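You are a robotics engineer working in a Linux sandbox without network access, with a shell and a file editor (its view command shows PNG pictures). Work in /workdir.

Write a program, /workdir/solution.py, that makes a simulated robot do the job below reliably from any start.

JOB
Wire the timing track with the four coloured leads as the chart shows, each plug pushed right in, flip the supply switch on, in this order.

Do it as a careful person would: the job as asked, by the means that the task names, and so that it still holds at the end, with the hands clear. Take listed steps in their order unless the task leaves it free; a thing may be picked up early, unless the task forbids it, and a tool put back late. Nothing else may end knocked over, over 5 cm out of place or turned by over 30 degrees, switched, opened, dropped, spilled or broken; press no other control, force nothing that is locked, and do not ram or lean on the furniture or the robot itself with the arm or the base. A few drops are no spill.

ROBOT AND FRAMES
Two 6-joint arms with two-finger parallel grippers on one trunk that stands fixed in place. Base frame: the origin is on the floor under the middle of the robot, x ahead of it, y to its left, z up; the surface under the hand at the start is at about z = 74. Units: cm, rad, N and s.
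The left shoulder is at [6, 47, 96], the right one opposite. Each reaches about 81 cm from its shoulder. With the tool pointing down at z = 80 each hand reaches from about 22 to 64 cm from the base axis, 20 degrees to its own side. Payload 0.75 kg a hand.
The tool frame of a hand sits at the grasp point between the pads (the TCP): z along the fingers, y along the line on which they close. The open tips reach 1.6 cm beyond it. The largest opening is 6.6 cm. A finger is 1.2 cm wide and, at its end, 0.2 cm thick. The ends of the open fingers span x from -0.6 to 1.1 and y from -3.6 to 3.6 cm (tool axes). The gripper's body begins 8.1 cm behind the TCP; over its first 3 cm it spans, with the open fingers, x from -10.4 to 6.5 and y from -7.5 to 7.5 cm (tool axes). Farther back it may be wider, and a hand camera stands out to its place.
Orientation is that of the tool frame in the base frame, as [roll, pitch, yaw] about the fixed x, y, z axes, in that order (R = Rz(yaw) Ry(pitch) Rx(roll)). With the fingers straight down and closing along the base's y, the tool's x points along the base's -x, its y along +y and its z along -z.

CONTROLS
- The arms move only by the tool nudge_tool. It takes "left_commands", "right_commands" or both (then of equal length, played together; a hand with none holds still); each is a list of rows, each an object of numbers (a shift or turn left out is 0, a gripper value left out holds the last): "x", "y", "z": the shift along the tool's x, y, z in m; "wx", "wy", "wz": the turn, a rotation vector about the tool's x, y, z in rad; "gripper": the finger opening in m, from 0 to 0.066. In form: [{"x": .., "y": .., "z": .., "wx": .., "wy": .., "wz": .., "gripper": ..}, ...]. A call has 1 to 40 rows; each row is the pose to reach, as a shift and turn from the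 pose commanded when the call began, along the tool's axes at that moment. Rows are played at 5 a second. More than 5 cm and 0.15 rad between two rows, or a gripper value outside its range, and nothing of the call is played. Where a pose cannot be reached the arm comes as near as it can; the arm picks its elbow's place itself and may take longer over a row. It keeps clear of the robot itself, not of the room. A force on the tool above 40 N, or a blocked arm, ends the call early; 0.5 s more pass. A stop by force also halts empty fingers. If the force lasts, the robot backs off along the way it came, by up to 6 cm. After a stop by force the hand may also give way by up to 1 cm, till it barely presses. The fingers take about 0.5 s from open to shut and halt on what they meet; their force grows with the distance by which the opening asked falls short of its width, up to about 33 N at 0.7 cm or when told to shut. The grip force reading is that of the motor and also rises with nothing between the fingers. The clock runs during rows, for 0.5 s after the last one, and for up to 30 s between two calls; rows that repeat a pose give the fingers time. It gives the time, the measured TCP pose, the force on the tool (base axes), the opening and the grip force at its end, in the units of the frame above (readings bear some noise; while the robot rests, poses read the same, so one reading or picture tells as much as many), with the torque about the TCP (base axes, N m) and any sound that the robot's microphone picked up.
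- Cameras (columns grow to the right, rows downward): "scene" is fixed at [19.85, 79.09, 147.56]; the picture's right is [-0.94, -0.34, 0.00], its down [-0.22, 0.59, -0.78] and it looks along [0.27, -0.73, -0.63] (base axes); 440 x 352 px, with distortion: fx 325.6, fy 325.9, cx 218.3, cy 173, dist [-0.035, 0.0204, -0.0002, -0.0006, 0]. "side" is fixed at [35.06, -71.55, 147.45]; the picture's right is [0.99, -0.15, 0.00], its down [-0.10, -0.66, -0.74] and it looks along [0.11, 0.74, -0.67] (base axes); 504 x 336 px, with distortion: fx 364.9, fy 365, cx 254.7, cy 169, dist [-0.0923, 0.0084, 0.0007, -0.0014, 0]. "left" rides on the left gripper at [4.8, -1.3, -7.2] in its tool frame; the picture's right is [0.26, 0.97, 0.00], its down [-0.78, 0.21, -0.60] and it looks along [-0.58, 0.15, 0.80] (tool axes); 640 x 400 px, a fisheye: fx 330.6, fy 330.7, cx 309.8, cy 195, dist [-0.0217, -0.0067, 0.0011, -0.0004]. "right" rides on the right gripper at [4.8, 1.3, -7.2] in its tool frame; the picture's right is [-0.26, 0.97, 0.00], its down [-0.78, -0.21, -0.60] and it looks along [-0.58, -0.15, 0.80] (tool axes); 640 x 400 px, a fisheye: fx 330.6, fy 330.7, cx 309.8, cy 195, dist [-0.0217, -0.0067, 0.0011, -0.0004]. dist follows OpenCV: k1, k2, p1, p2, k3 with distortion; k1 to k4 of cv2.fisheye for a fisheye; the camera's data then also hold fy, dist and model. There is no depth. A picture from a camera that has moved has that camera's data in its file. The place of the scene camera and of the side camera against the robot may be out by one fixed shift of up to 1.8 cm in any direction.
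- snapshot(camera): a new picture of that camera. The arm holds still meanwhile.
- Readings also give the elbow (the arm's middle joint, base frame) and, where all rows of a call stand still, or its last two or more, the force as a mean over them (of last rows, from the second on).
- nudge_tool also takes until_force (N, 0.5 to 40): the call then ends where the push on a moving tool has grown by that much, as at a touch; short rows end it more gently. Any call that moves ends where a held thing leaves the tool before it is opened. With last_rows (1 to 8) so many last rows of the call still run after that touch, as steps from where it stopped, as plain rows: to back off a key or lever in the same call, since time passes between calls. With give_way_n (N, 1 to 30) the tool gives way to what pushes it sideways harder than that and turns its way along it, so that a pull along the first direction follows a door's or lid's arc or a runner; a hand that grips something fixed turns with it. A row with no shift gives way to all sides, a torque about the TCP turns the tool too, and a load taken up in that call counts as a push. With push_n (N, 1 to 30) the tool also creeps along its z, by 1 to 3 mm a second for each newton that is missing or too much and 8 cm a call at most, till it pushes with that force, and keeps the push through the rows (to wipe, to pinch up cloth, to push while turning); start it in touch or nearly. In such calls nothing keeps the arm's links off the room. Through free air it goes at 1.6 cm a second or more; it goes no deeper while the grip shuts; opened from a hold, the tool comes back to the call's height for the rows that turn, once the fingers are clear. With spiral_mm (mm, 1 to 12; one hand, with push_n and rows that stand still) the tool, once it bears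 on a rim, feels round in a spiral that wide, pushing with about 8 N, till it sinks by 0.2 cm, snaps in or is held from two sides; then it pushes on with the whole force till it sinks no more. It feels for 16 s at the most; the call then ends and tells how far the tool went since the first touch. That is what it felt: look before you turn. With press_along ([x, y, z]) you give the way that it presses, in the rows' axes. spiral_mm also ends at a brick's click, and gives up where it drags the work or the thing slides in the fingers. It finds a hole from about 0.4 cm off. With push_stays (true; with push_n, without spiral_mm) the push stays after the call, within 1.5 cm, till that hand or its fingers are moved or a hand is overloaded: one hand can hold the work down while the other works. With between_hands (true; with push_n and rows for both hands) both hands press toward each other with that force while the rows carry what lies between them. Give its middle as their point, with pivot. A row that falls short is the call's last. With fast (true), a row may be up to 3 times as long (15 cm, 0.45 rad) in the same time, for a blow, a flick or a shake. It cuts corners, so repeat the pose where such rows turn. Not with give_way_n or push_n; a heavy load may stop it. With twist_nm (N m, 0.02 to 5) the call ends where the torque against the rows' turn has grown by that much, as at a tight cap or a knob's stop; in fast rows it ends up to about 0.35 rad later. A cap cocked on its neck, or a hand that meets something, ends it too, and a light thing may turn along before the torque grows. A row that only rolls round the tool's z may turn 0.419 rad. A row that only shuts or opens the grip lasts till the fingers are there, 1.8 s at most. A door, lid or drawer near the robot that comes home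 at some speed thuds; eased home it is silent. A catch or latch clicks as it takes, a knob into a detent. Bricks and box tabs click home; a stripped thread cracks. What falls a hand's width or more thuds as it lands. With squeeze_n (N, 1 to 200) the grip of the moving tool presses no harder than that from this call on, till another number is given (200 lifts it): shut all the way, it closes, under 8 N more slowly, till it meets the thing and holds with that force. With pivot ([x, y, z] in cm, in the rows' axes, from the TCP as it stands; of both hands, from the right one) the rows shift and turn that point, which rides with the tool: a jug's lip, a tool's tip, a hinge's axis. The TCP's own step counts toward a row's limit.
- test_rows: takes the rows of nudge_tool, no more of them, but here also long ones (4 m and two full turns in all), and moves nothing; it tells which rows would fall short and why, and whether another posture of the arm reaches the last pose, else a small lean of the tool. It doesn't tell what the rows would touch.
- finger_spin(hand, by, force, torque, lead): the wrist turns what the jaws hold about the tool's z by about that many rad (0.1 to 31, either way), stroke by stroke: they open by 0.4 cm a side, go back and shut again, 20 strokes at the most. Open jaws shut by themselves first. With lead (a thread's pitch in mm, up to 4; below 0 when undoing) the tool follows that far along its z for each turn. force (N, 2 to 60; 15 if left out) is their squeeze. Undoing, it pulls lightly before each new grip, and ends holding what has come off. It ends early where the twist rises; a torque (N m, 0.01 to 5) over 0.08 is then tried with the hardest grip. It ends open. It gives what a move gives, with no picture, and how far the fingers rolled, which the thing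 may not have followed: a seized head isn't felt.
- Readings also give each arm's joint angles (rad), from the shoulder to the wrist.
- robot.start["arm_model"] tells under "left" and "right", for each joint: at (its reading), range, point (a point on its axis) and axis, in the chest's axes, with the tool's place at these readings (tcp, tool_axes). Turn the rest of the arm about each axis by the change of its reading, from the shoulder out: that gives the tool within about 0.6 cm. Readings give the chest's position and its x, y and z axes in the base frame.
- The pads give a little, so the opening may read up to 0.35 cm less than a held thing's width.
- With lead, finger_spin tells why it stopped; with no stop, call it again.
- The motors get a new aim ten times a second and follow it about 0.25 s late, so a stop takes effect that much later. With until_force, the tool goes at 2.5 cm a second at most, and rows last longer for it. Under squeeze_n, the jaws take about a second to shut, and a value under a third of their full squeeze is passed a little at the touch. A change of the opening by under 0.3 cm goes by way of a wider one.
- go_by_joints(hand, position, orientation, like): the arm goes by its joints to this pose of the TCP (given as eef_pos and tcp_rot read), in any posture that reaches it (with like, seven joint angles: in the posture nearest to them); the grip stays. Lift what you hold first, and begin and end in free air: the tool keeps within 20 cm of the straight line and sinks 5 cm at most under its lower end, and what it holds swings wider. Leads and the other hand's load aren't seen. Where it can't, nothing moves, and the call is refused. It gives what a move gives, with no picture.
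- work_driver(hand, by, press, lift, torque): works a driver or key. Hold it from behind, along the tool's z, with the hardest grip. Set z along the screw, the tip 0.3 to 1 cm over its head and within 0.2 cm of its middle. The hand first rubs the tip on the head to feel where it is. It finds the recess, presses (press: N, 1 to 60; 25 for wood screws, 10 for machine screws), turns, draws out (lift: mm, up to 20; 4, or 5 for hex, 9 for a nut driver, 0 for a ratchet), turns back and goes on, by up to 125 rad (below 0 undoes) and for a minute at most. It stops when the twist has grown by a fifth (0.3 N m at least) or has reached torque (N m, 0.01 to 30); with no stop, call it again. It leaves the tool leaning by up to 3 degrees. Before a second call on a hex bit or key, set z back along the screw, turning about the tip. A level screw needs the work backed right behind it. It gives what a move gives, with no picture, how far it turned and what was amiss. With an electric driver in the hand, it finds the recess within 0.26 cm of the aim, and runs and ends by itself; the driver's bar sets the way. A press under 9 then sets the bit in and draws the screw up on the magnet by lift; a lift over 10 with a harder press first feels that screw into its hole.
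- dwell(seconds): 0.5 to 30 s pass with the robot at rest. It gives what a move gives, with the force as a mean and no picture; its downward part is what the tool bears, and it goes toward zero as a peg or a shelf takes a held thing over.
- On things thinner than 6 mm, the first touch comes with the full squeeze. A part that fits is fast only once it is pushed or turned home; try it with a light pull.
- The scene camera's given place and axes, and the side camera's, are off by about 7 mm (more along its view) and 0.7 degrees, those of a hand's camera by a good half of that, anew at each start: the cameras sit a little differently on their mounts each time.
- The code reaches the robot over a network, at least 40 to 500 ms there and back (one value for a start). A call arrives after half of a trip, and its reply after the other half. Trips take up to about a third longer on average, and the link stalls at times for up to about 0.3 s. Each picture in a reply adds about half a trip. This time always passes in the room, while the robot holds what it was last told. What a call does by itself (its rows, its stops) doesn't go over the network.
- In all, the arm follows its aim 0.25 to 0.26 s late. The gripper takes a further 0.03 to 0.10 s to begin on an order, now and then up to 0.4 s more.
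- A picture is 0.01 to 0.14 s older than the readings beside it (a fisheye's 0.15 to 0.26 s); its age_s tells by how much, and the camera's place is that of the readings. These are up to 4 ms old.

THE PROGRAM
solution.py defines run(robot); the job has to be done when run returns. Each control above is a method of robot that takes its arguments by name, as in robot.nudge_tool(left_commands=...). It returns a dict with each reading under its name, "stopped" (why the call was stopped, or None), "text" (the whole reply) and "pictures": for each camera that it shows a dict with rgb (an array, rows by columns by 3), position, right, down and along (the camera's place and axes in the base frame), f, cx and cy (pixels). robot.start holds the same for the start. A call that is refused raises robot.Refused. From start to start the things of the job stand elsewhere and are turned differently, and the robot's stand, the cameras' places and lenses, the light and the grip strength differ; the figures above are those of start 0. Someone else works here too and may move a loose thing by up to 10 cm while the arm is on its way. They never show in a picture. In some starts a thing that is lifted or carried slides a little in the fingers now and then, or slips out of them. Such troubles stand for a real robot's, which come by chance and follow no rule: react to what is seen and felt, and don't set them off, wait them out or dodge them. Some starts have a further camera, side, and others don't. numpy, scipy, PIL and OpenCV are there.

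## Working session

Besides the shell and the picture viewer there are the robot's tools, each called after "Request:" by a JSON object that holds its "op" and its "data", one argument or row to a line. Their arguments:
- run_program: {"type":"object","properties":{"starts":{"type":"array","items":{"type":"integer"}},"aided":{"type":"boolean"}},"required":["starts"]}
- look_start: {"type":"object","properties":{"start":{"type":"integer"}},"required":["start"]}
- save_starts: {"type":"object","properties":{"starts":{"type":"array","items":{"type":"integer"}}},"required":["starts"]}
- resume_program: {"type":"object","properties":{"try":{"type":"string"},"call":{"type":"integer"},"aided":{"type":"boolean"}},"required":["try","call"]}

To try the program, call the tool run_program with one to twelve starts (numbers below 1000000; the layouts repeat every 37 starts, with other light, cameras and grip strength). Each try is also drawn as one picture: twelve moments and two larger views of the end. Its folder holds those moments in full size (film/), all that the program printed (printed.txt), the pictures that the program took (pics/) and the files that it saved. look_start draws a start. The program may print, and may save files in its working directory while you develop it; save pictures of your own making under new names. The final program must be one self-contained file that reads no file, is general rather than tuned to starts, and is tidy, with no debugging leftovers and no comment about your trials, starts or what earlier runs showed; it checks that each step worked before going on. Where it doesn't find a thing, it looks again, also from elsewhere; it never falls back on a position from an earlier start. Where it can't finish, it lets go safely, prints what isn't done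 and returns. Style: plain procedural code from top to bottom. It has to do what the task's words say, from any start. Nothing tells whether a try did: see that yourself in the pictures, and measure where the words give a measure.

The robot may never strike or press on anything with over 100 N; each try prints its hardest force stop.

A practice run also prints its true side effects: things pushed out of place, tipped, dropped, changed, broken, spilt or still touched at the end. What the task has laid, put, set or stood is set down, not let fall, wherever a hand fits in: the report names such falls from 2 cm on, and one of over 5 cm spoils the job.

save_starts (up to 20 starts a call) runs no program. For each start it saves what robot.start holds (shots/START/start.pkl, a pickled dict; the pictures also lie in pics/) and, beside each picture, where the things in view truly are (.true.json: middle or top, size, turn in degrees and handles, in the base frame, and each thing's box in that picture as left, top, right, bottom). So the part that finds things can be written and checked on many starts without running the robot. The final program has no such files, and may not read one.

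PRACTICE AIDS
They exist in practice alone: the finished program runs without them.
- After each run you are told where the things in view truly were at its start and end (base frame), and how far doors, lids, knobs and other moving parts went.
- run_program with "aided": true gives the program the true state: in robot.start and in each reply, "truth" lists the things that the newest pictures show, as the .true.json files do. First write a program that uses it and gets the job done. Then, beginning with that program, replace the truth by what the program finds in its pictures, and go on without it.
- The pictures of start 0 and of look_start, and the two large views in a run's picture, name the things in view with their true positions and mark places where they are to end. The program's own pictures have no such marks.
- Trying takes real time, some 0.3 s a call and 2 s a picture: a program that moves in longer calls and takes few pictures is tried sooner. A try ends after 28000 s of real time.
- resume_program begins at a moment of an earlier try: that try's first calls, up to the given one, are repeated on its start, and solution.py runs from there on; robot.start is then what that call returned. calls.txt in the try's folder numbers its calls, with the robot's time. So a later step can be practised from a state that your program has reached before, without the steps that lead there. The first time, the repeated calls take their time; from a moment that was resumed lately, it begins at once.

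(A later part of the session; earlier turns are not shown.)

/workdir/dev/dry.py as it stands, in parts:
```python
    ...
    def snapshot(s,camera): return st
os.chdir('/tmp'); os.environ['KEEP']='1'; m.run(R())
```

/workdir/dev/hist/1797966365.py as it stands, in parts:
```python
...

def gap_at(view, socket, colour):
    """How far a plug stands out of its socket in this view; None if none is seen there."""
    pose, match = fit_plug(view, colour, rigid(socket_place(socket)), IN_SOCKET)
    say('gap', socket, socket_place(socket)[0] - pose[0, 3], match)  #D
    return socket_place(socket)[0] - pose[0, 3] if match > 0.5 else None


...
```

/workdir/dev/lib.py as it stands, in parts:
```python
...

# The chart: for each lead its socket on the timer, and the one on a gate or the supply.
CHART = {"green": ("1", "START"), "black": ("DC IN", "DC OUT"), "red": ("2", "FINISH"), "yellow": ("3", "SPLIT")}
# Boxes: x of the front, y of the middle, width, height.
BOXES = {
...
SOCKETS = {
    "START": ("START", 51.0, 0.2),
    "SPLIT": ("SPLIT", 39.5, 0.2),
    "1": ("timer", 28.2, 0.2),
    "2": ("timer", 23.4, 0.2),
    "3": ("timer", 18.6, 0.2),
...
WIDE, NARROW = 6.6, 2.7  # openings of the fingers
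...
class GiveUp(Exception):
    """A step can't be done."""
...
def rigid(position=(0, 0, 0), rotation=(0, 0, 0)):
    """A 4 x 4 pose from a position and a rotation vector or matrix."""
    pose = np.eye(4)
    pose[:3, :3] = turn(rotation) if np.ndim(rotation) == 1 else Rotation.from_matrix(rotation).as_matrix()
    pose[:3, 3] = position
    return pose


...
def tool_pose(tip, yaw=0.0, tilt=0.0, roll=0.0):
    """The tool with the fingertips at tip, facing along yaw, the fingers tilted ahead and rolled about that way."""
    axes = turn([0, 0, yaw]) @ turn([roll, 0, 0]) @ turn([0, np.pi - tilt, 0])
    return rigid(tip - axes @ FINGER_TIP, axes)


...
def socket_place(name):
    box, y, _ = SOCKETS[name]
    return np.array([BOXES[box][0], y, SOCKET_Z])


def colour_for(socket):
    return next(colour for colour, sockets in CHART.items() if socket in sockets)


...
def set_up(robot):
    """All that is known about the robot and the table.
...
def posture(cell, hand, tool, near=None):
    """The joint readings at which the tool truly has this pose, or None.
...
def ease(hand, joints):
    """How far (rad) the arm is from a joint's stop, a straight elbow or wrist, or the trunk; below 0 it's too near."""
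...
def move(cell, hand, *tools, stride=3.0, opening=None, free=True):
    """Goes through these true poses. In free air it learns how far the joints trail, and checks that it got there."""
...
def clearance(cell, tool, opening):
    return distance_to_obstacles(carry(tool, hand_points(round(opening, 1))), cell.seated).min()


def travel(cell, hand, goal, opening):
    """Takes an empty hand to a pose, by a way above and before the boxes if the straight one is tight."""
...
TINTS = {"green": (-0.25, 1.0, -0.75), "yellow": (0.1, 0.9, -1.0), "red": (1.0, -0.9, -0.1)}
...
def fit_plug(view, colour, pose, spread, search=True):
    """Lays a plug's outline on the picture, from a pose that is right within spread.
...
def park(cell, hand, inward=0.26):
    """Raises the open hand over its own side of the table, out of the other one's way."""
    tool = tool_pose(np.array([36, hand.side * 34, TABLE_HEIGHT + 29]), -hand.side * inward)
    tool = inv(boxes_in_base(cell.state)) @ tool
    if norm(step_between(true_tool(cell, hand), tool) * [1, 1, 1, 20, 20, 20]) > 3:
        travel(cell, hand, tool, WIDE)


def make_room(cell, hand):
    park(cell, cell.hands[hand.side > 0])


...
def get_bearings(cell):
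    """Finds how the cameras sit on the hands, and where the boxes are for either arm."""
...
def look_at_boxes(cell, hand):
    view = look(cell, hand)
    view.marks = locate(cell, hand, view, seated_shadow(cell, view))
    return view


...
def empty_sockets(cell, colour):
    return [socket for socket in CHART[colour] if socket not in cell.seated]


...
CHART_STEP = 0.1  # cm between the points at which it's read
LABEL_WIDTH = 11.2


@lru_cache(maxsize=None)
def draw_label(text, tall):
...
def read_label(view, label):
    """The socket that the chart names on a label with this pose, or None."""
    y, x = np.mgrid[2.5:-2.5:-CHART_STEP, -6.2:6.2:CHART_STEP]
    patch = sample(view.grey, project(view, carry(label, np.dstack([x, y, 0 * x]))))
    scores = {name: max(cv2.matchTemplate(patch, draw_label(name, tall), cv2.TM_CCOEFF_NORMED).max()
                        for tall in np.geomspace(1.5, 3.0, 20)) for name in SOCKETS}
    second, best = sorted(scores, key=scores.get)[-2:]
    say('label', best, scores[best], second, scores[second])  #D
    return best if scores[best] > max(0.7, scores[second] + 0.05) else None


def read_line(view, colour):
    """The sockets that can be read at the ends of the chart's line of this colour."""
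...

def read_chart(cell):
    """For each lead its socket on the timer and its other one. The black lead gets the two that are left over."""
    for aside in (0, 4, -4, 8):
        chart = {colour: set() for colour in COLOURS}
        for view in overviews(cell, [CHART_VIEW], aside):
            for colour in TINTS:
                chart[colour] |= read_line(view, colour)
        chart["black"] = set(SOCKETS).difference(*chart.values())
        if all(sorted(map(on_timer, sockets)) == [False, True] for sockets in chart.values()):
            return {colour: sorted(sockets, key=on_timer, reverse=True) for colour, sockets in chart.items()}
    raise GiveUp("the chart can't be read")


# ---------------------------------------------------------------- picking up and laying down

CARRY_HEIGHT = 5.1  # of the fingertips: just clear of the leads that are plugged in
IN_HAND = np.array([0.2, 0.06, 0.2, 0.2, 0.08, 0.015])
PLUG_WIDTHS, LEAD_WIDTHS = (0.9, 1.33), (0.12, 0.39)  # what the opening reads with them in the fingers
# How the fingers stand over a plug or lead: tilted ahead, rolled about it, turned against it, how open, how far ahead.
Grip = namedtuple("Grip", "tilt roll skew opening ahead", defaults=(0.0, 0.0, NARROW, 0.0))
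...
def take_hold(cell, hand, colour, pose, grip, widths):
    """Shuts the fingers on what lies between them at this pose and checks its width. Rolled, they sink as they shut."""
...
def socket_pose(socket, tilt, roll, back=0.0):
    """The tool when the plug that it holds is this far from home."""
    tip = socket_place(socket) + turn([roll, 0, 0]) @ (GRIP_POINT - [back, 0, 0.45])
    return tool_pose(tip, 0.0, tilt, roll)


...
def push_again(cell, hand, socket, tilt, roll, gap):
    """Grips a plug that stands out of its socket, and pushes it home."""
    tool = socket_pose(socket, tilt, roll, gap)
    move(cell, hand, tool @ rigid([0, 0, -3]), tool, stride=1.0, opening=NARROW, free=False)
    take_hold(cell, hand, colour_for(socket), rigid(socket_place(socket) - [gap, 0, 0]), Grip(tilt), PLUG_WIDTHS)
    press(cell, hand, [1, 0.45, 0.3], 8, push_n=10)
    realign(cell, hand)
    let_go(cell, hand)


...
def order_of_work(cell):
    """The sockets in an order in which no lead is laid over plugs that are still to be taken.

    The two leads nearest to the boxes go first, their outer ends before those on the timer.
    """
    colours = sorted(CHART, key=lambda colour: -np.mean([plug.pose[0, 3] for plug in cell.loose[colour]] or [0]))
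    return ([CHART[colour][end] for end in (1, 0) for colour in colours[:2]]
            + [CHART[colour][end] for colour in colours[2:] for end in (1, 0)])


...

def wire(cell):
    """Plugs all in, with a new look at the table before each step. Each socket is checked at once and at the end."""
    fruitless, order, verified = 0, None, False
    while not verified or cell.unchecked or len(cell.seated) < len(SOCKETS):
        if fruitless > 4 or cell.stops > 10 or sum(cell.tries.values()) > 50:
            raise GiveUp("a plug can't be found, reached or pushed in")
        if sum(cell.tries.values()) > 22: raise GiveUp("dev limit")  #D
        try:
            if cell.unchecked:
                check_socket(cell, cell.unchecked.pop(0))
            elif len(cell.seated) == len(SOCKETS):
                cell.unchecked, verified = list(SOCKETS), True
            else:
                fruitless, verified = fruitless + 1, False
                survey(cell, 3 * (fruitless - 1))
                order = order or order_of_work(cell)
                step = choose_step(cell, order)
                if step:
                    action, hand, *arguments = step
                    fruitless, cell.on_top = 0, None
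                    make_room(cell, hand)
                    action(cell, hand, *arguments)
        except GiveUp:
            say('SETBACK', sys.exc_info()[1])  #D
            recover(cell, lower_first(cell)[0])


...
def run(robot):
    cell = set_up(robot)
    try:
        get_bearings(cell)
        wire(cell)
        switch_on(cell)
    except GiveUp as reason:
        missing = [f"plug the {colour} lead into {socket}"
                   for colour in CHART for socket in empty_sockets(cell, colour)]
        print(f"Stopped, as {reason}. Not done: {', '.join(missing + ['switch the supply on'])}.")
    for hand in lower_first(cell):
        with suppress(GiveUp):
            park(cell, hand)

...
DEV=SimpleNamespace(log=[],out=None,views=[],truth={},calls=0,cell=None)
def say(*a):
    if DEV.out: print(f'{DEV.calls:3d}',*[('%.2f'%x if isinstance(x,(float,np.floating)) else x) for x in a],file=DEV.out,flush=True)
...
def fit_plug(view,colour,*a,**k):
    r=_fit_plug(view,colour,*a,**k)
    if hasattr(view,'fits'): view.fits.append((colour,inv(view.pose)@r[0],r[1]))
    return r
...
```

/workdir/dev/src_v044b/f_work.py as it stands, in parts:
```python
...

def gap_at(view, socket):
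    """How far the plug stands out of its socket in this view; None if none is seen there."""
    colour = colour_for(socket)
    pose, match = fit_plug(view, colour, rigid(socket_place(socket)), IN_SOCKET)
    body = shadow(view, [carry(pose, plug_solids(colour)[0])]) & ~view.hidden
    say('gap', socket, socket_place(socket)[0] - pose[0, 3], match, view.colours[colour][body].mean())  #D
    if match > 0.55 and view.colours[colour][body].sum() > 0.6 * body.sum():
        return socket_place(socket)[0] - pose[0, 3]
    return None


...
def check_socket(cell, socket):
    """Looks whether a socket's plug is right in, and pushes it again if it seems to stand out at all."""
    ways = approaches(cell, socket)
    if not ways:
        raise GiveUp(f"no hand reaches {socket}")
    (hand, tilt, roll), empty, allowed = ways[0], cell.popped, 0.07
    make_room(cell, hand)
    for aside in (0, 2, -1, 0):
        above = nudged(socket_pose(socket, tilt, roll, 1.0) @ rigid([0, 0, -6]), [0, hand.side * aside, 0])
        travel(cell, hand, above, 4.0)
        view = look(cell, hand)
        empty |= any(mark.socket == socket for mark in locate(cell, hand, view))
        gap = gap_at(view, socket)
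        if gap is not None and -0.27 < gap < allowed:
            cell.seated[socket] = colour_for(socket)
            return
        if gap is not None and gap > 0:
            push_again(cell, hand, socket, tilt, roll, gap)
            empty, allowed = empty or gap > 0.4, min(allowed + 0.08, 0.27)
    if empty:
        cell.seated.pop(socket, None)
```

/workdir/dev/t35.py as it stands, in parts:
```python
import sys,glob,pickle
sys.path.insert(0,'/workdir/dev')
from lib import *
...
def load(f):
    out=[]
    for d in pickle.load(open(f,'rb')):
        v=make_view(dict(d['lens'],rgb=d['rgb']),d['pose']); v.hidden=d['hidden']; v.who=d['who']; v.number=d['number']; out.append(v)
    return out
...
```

View /workdir/view/a.png

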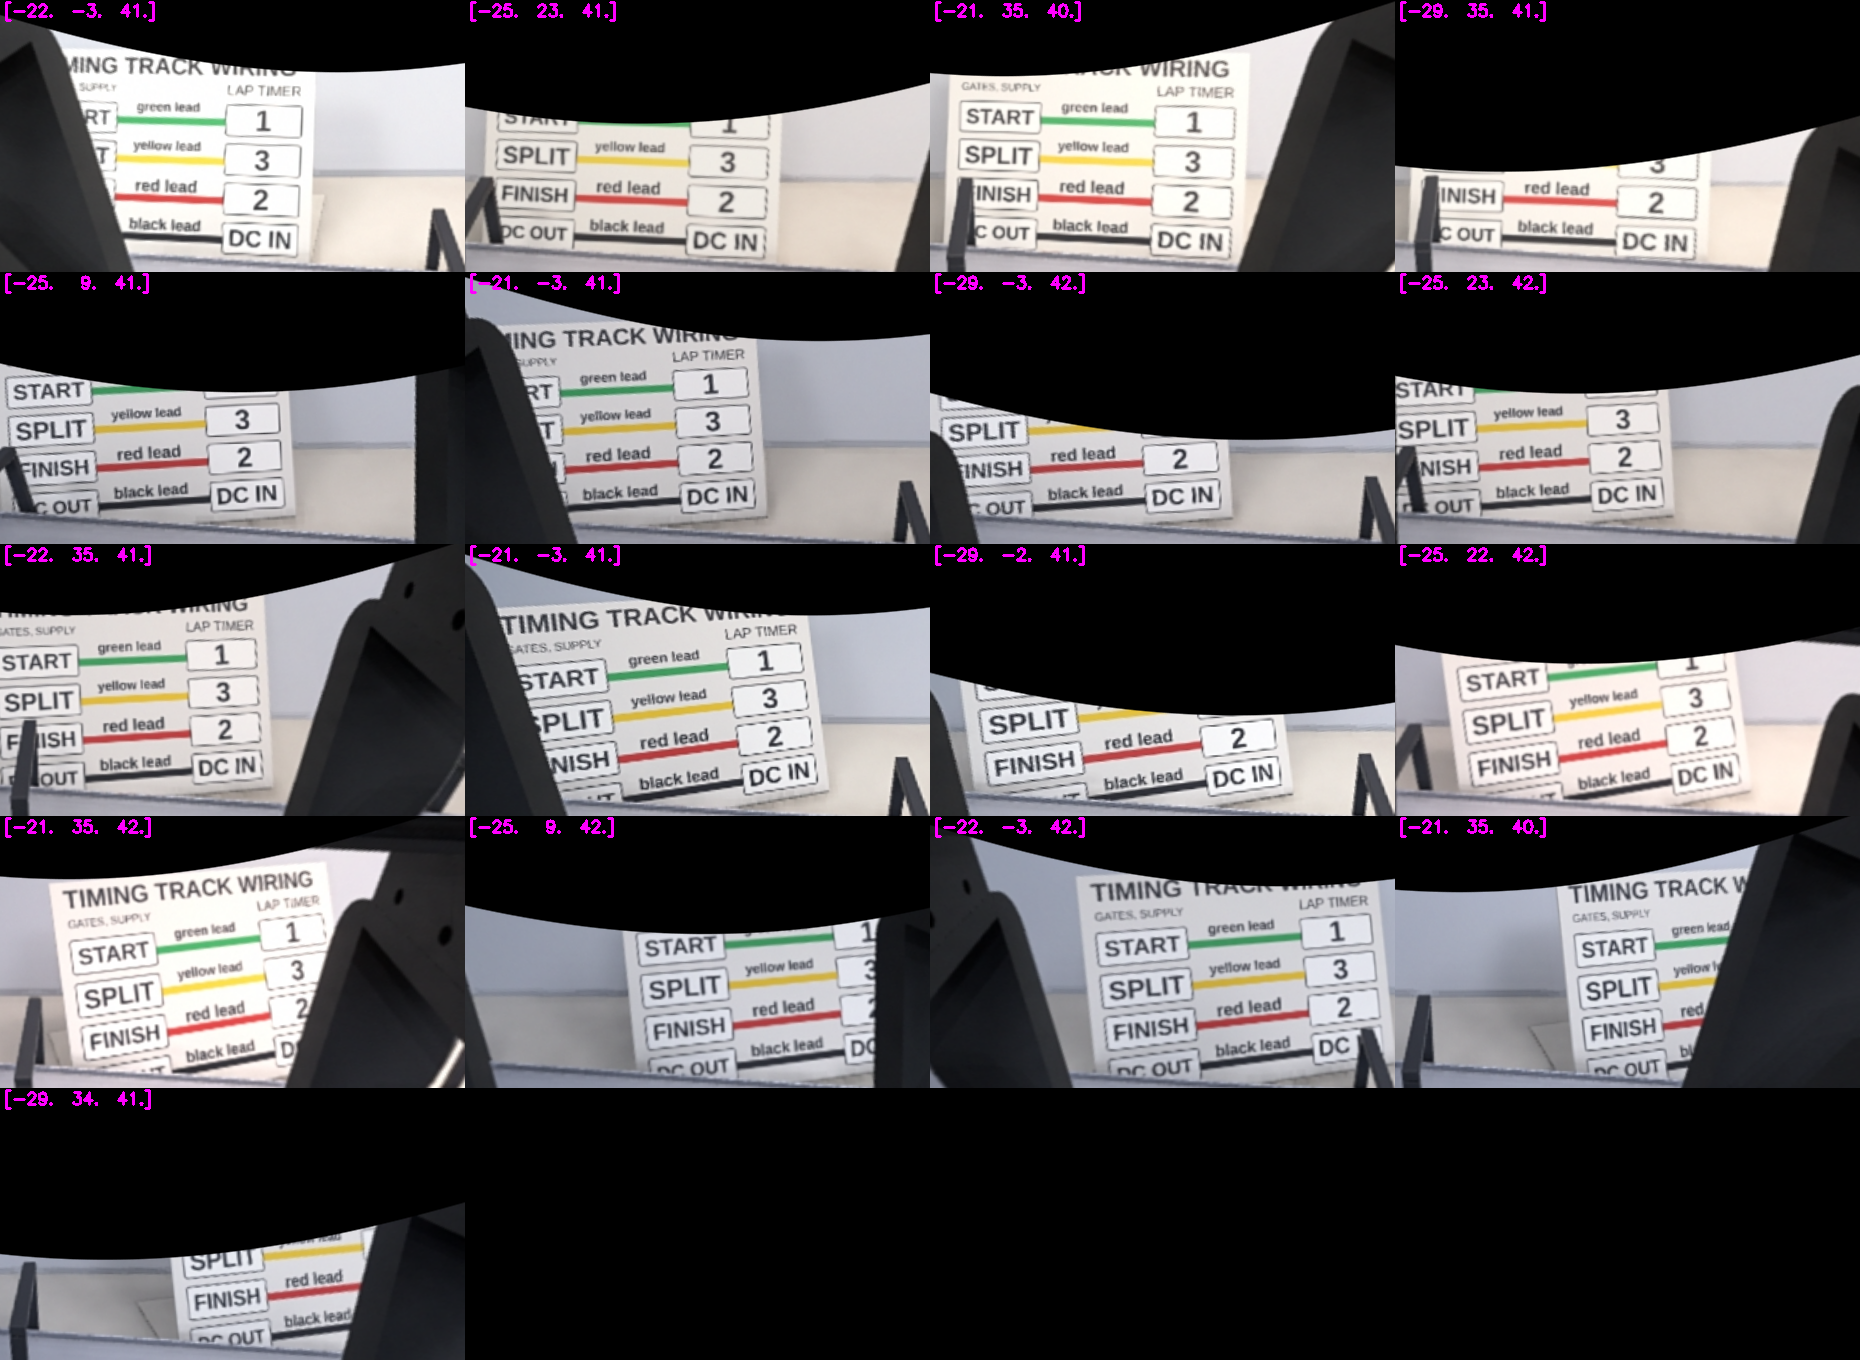

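```bash
cd /workdir/src; python3 - <<'E'
import sys; sys.path.insert(0,'/workdir/dev'); from ed import *
sub('e_read.py','max(0.7, scores[second] + 0.05)','max(0.8, scores[second] + 0.04)')
sub('e_read.py','LABEL_WIDTH = 11.2\n','''LABEL_WIDTH = 11.2
# From where the right hand looks at it: x, y and z of the fingertips, and the way it faces.
CHART_VIEWS = [(-16.5, 5, 32, 0.26), (-16, -3, 32, 0.2), (-15, 2, 32, 0.55), (-18, 9, 32, 0.1), (-14, -2, 34, 0.6)]
''')
fn('e_read.py','read_chart','''
def read_chart(cell):
    """For each lead its socket on the timer and its other one. The black lead gets the two that are left over."""
    hand, colours = cell.hands[1], dict.fromkeys(SOCKETS, "black")
    make_room(cell, hand)
    for *tip, yaw in CHART_VIEWS * 2:
        with suppress(GiveUp):
            travel(cell, hand, tool_pose(np.array(tip), yaw, 0.1), WIDE)
        view = look_at_boxes(cell, hand)
        colours.update({socket: colour for colour in TINTS for socket in read_line(view, colour)})
        inner = {colour: socket for socket, colour in colours.items() if SOCKETS[socket][0] == "timer"}
        outer = {colour: socket for socket, colour in colours.items() if SOCKETS[socket][0] != "timer"}
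        if len(inner) == len(outer) == len(COLOURS):
            park(cell, hand)
            say('CHART', colours)  #D
            return {colour: (inner[colour], outer[colour]) for colour in COLOURS}
    raise GiveUp("the chart can't be read")
''')
s=open('a_model.py').read()
i=s.index('# The chart: for each'); j=s.index('# Boxes: x of')
open('a_model.py','w').write(s[:i]+'COLOURS = ("green", "black", "red", "yellow")  # of the leads\n'+s[j:])
sub('a_model.py','''def colour_for(socket):
    return next(colour for colour, sockets in CHART.items() if socket in sockets)''','''def colour_for(cell, socket):
    return next(colour for colour, sockets in cell.chart.items() if socket in sockets)''')
sub('d_plugs.py','CHART','COLOURS',2)
sub('e_look.py','CHART[colour]','cell.chart[colour]')
sub('e_look.py','in CHART','in COLOURS',3)
sub('f_work.py','colour_for(socket)','colour_for(cell, socket)',3)
sub('g_plan.py','CHART[colour]','cell.chart[colour]',3)
sub('g_plan.py','sorted(CHART,','sorted(COLOURS,')
sub('g_plan.py','CHART.items()','cell.chart.items()')
sub('h_switch.py','''        missing = [f"plug the {colour} lead into {socket}"
                   for colour in CHART for socket in empty_sockets(cell, colour)]
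''','''        missing = [f"plug a lead into {socket}" for socket in SOCKETS if socket not in cell.seated]
''')
sub('h_switch.py','        wire(cell)\n','        cell.chart = read_chart(cell)\n        wire(cell)\n')
sub('f_work.py','''    tool = socket_pose(socket, tilt, roll, gap)
    move(cell, hand, tool @ rigid([0, 0, -3]), tool, stride=1.0, opening=NARROW, free=False)
    take_hold(cell, hand, colour_for(cell, socket), rigid(socket_place(socket) - [gap, 0, 0]), Grip(tilt), PLUG_WIDTHS)''','''    tool, pose = socket_pose(socket, tilt, roll, gap), rigid(socket_place(socket) - [gap, 0, 0])
    move(cell, hand, tool @ rigid([0, 0, -3]), tool, stride=1.0, opening=NARROW, free=False)
    take_hold(cell, hand, colour_for(cell, socket), pose, Grip(tilt), PLUG_WIDTHS)''')
E
tail -c 120 e_read.py | cat -A | tail -4; cd ..; dev/build.sh; awk 'length>120 && !/#D$/' src/*.py; python3 dev/names.py; cat > dev/t38.py <<'E'
import sys,pickle
from lib import *
st=pickle.load(open('/workdir/shots/0/start.pkl','rb')); c=set_up(SimpleNamespace(start=st)); h=c.hands[1]
for x,y in product((50,55),(-8,-15,-23)):
    c.state[:3]=x,y,74
    print(x,y,[round(float(ease(h,posture(c,h,tool_pose(np.array(t),yaw,.1)))),2) for *t,yaw in CHART_VIEWS],[round(float(clearance(c,tool_pose(np.array(t),yaw,.1),6.6))) for *t,yaw in CHART_VIEWS])
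E
cd dev; python3 t38.py; python3 dry.py; tail -3 /tmp/trace.txt | cut -c1-200; cat x9.py | head -20
```

```text
    return {colour: (inner[colour], outer[colour]) for colour in COLOURS}$
    raise GiveUp("the chart can't be read")$
$
$
undefined cell gap_at
unused []
50 -8 [0.02, 0.3, 0.14, -1.0, 0.2] [29, 29, 28, 30, 29]
50 -15 [0.29, 0.45, 0.34, 0.19, 0.36] [29, 29, 28, 30, 29]
50 -23 [0.45, 0.56, 0.48, 0.4, 0.48] [29, 29, 28, 30, 29]
55 -8 [-1.0, 0.19, -0.11, -1.0, 0.03] [29, 29, 28, 30, 29]
55 -15 [0.18, 0.36, 0.23, 0.05, 0.25] [29, 29, 28, 30, 29]
55 -23 [0.37, 0.48, 0.39, 0.31, 0.39] [29, 29, 28, 30, 29]
Stopped, as the boxes aren't to be seen. Not done: plug a lead into START, plug a lead into SPLIT, plug a lead into 1, plug a lead into 2, plug a lead into 3, plug a lead into DC IN, plug a lead into DC OUT, plug a lead into FINISH, switch the supply on.
177   mv l 2 tip [-19.5   44.51  29.01] yaw -15 err [0.   0.01 0.01] F [-1.  0. -0.] w 6.58   
181 END real 15 cpu 16 sim 0.00
181 state [ 55.5 -10.5  74.    0. ] [0. 0. 0. 0. 0. 0.] [0. 0. 0. 0. 0. 0.] [ 4.7  -1.64 -7.27] [ 4.66  1.09 -7.34]
def main(robot):
    cell=restore(robot)
    for socket in ['DC OUT','FINISH','DC IN','3','2','1','SPLIT','START']:
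        hand,tilt,roll=approaches(cell,socket)[0]; make_room(cell,hand); say('X',socket,hand.name,tilt,roll)
        def see():
            travel(cell, hand, socket_pose(socket, tilt, roll, 1.0) @ rigid([0, 0, -6]), 4.0); view=look(cell,hand); locate(cell,hand,view); return gap_at(view,socket)
        push_again(cell,hand,socket,tilt,roll,see()); see()
```

```bash
cd /workdir/src; python3 - <<'E'
import sys; sys.path.insert(0,'/workdir/dev'); from ed import *
sub('e_read.py','[(-16.5, 5, 32, 0.26), (-16, -3, 32, 0.2), (-15, 2, 32, 0.55), (-18, 9, 32, 0.1), (-14, -2, 34, 0.6)]','[(-17, -1, 30, 0.35), (-17, -3, 31, 0.6), (-16, -3, 32, 0.15), (-20, 5, 28, 0.3), (-14, -8, 34, 0.55)]')
sub('f_work.py','''def gap_at(view, socket):''','def gap_at(view, socket, colour):')
sub('f_work.py','''    colour = colour_for(cell, socket)
    pose, match = fit_plug(view, colour, rigid(socket''','''    pose, match = fit_plug(view, colour, rigid(socket''')
sub('f_work.py','gap = gap_at(view, socket)','gap = gap_at(view, socket, colour_for(cell, socket))')
E
cd ..; cat > dev/x10.py <<'E'
def main(robot):
    cell=set_up(robot); get_bearings(cell); n=DEV.calls; t=time.process_time()
    chart=read_chart(cell); print(' '.join(f'{c[0]}:{a}/{b}' for c,(a,b) in chart.items()),'calls',DEV.calls-n,'cpu %.1f'%(time.process_time()-t))
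    hand=cell.hands[1]
    for *tip,yaw in CHART_VIEWS:
        travel(cell, hand, tool_pose(np.array(tip), yaw, 0.1), WIDE); view=look_at_boxes(cell,hand)
        say('VIEW',sorted(s for c in TINTS for s in read_line(view,c)))
E
dev/build.sh x10.py; awk 'length>120 && !/#D$/' src/*.py; python3 dev/names.py; cd dev; python3 t38.py; python3 dry.py | cut -c1-60
```

```text
unused []
50 -8 [0.32, 0.35, 0.3, 0.23, 0.34] [28, 28, 29, 28, 29]
50 -15 [0.46, 0.48, 0.44, 0.42, 0.46] [28, 28, 29, 28, 29]
50 -23 [0.58, 0.59, 0.56, 0.57, 0.54] [28, 28, 29, 28, 29]
55 -8 [0.22, 0.25, 0.19, 0.12, 0.23] [28, 28, 29, 28, 29]
55 -15 [0.38, 0.4, 0.36, 0.34, 0.36] [28, 28, 29, 28, 29]
55 -23 [0.51, 0.51, 0.48, 0.5, 0.45] [28, 28, 29, 28, 29]
Traceback (most recent call last):
  File "/workdir/solution.py", line 1872, in run
    try: (globals().get('main') or inner)(Recorder(robot))
         ~~~~~~~~~~~~~~~~~~~~~~~~~~~~~~~~^^^^^^^^^^^^^^^^^
  File "/workdir/solution.py", line 1879, in main
    cell=set_up(robot); get_bearings(cell); n=DEV.calls; t=t
                        ~~~~~~~~~~~~^^^^^^
  File "/workdir/solution.py", line 1032, in get_bearings
    raise GiveUp("the boxes aren't to be seen")
m.GiveUp: the boxes aren't to be seen
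```

```bash
cd /workdir/dev; sed 's/^os.chdir/def gb(c): c.state[:3]=55,-13,74\nm.get_bearings=gb; real=m.read_line; m.read_line=lambda v,c: real(v,c)|{"green":{"1","START"},"red":{"2","FINISH"},"yellow":{"3","SPLIT"}}[c]\nos.chdir/' dry.py > /tmp/dry2.py; python3 /tmp/dry2.py; grep -v ' mv \| loc ' /tmp/trace.txt | cut -c1-200 | tail -8
```

```text
g:1/START b:DC IN/DC OUT r:2/FINISH y:3/SPLIT calls 8 cpu 0.7
(robot))
         ~~~~~~~~~~~~~~~~~~~~~~~~~~~~~~~~^^^^^^^^^^^^^^^^^
  File "/workdir/solution.py", line 1883, in main
    travel(cell, hand, tool_pose(np.array(tip), yaw, 0.1), WIDE); view=look_at_boxes(cell,hand)
    ~~~~~~^^^^^^^^^^^^^^^^^^^^^^^^^^^^^^^^^^^^^^^^^^^^^^^^^^^^^^
  File "/workdir/solution.py", line 511, in travel
    move(cell, hand, *stops, goal, stride=4.0, opening=opening)
    ~~~~^^^^^^^^^^^^^^^^^^^^^^^^^^^^^^^^^^^^^^^^^^^^^^^^^^^^^^^
  File "/workdir/solution.py", line 443, in move
    raise GiveUp(f"the {hand.name} hand is held back")
m.GiveUp: the right hand is held back

    move(cell, hand, *stops, goal, stride=4.0, opening=opening)
    ~~~~^^^^^^^^^^^^^^^^^^^^^^^^^^^^^^^^^^^^^^^^^^^^^^^^^^^^^^^
  File "/workdir/solution.py", line 443, in move
    raise GiveUp(f"the {hand.name} hand is held back")
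m.GiveUp: the right hand is held back

 26 END real 3 cpu 4 sim 0.00
 26 state [ 55. -13.  74.   0.] [0. 0. 0. 0. 0. 0.] [0. 0. 0. 0. 0. 0.] [ 4.86 -1.33 -7.21] [ 4.85  1.33 -7.22]
```

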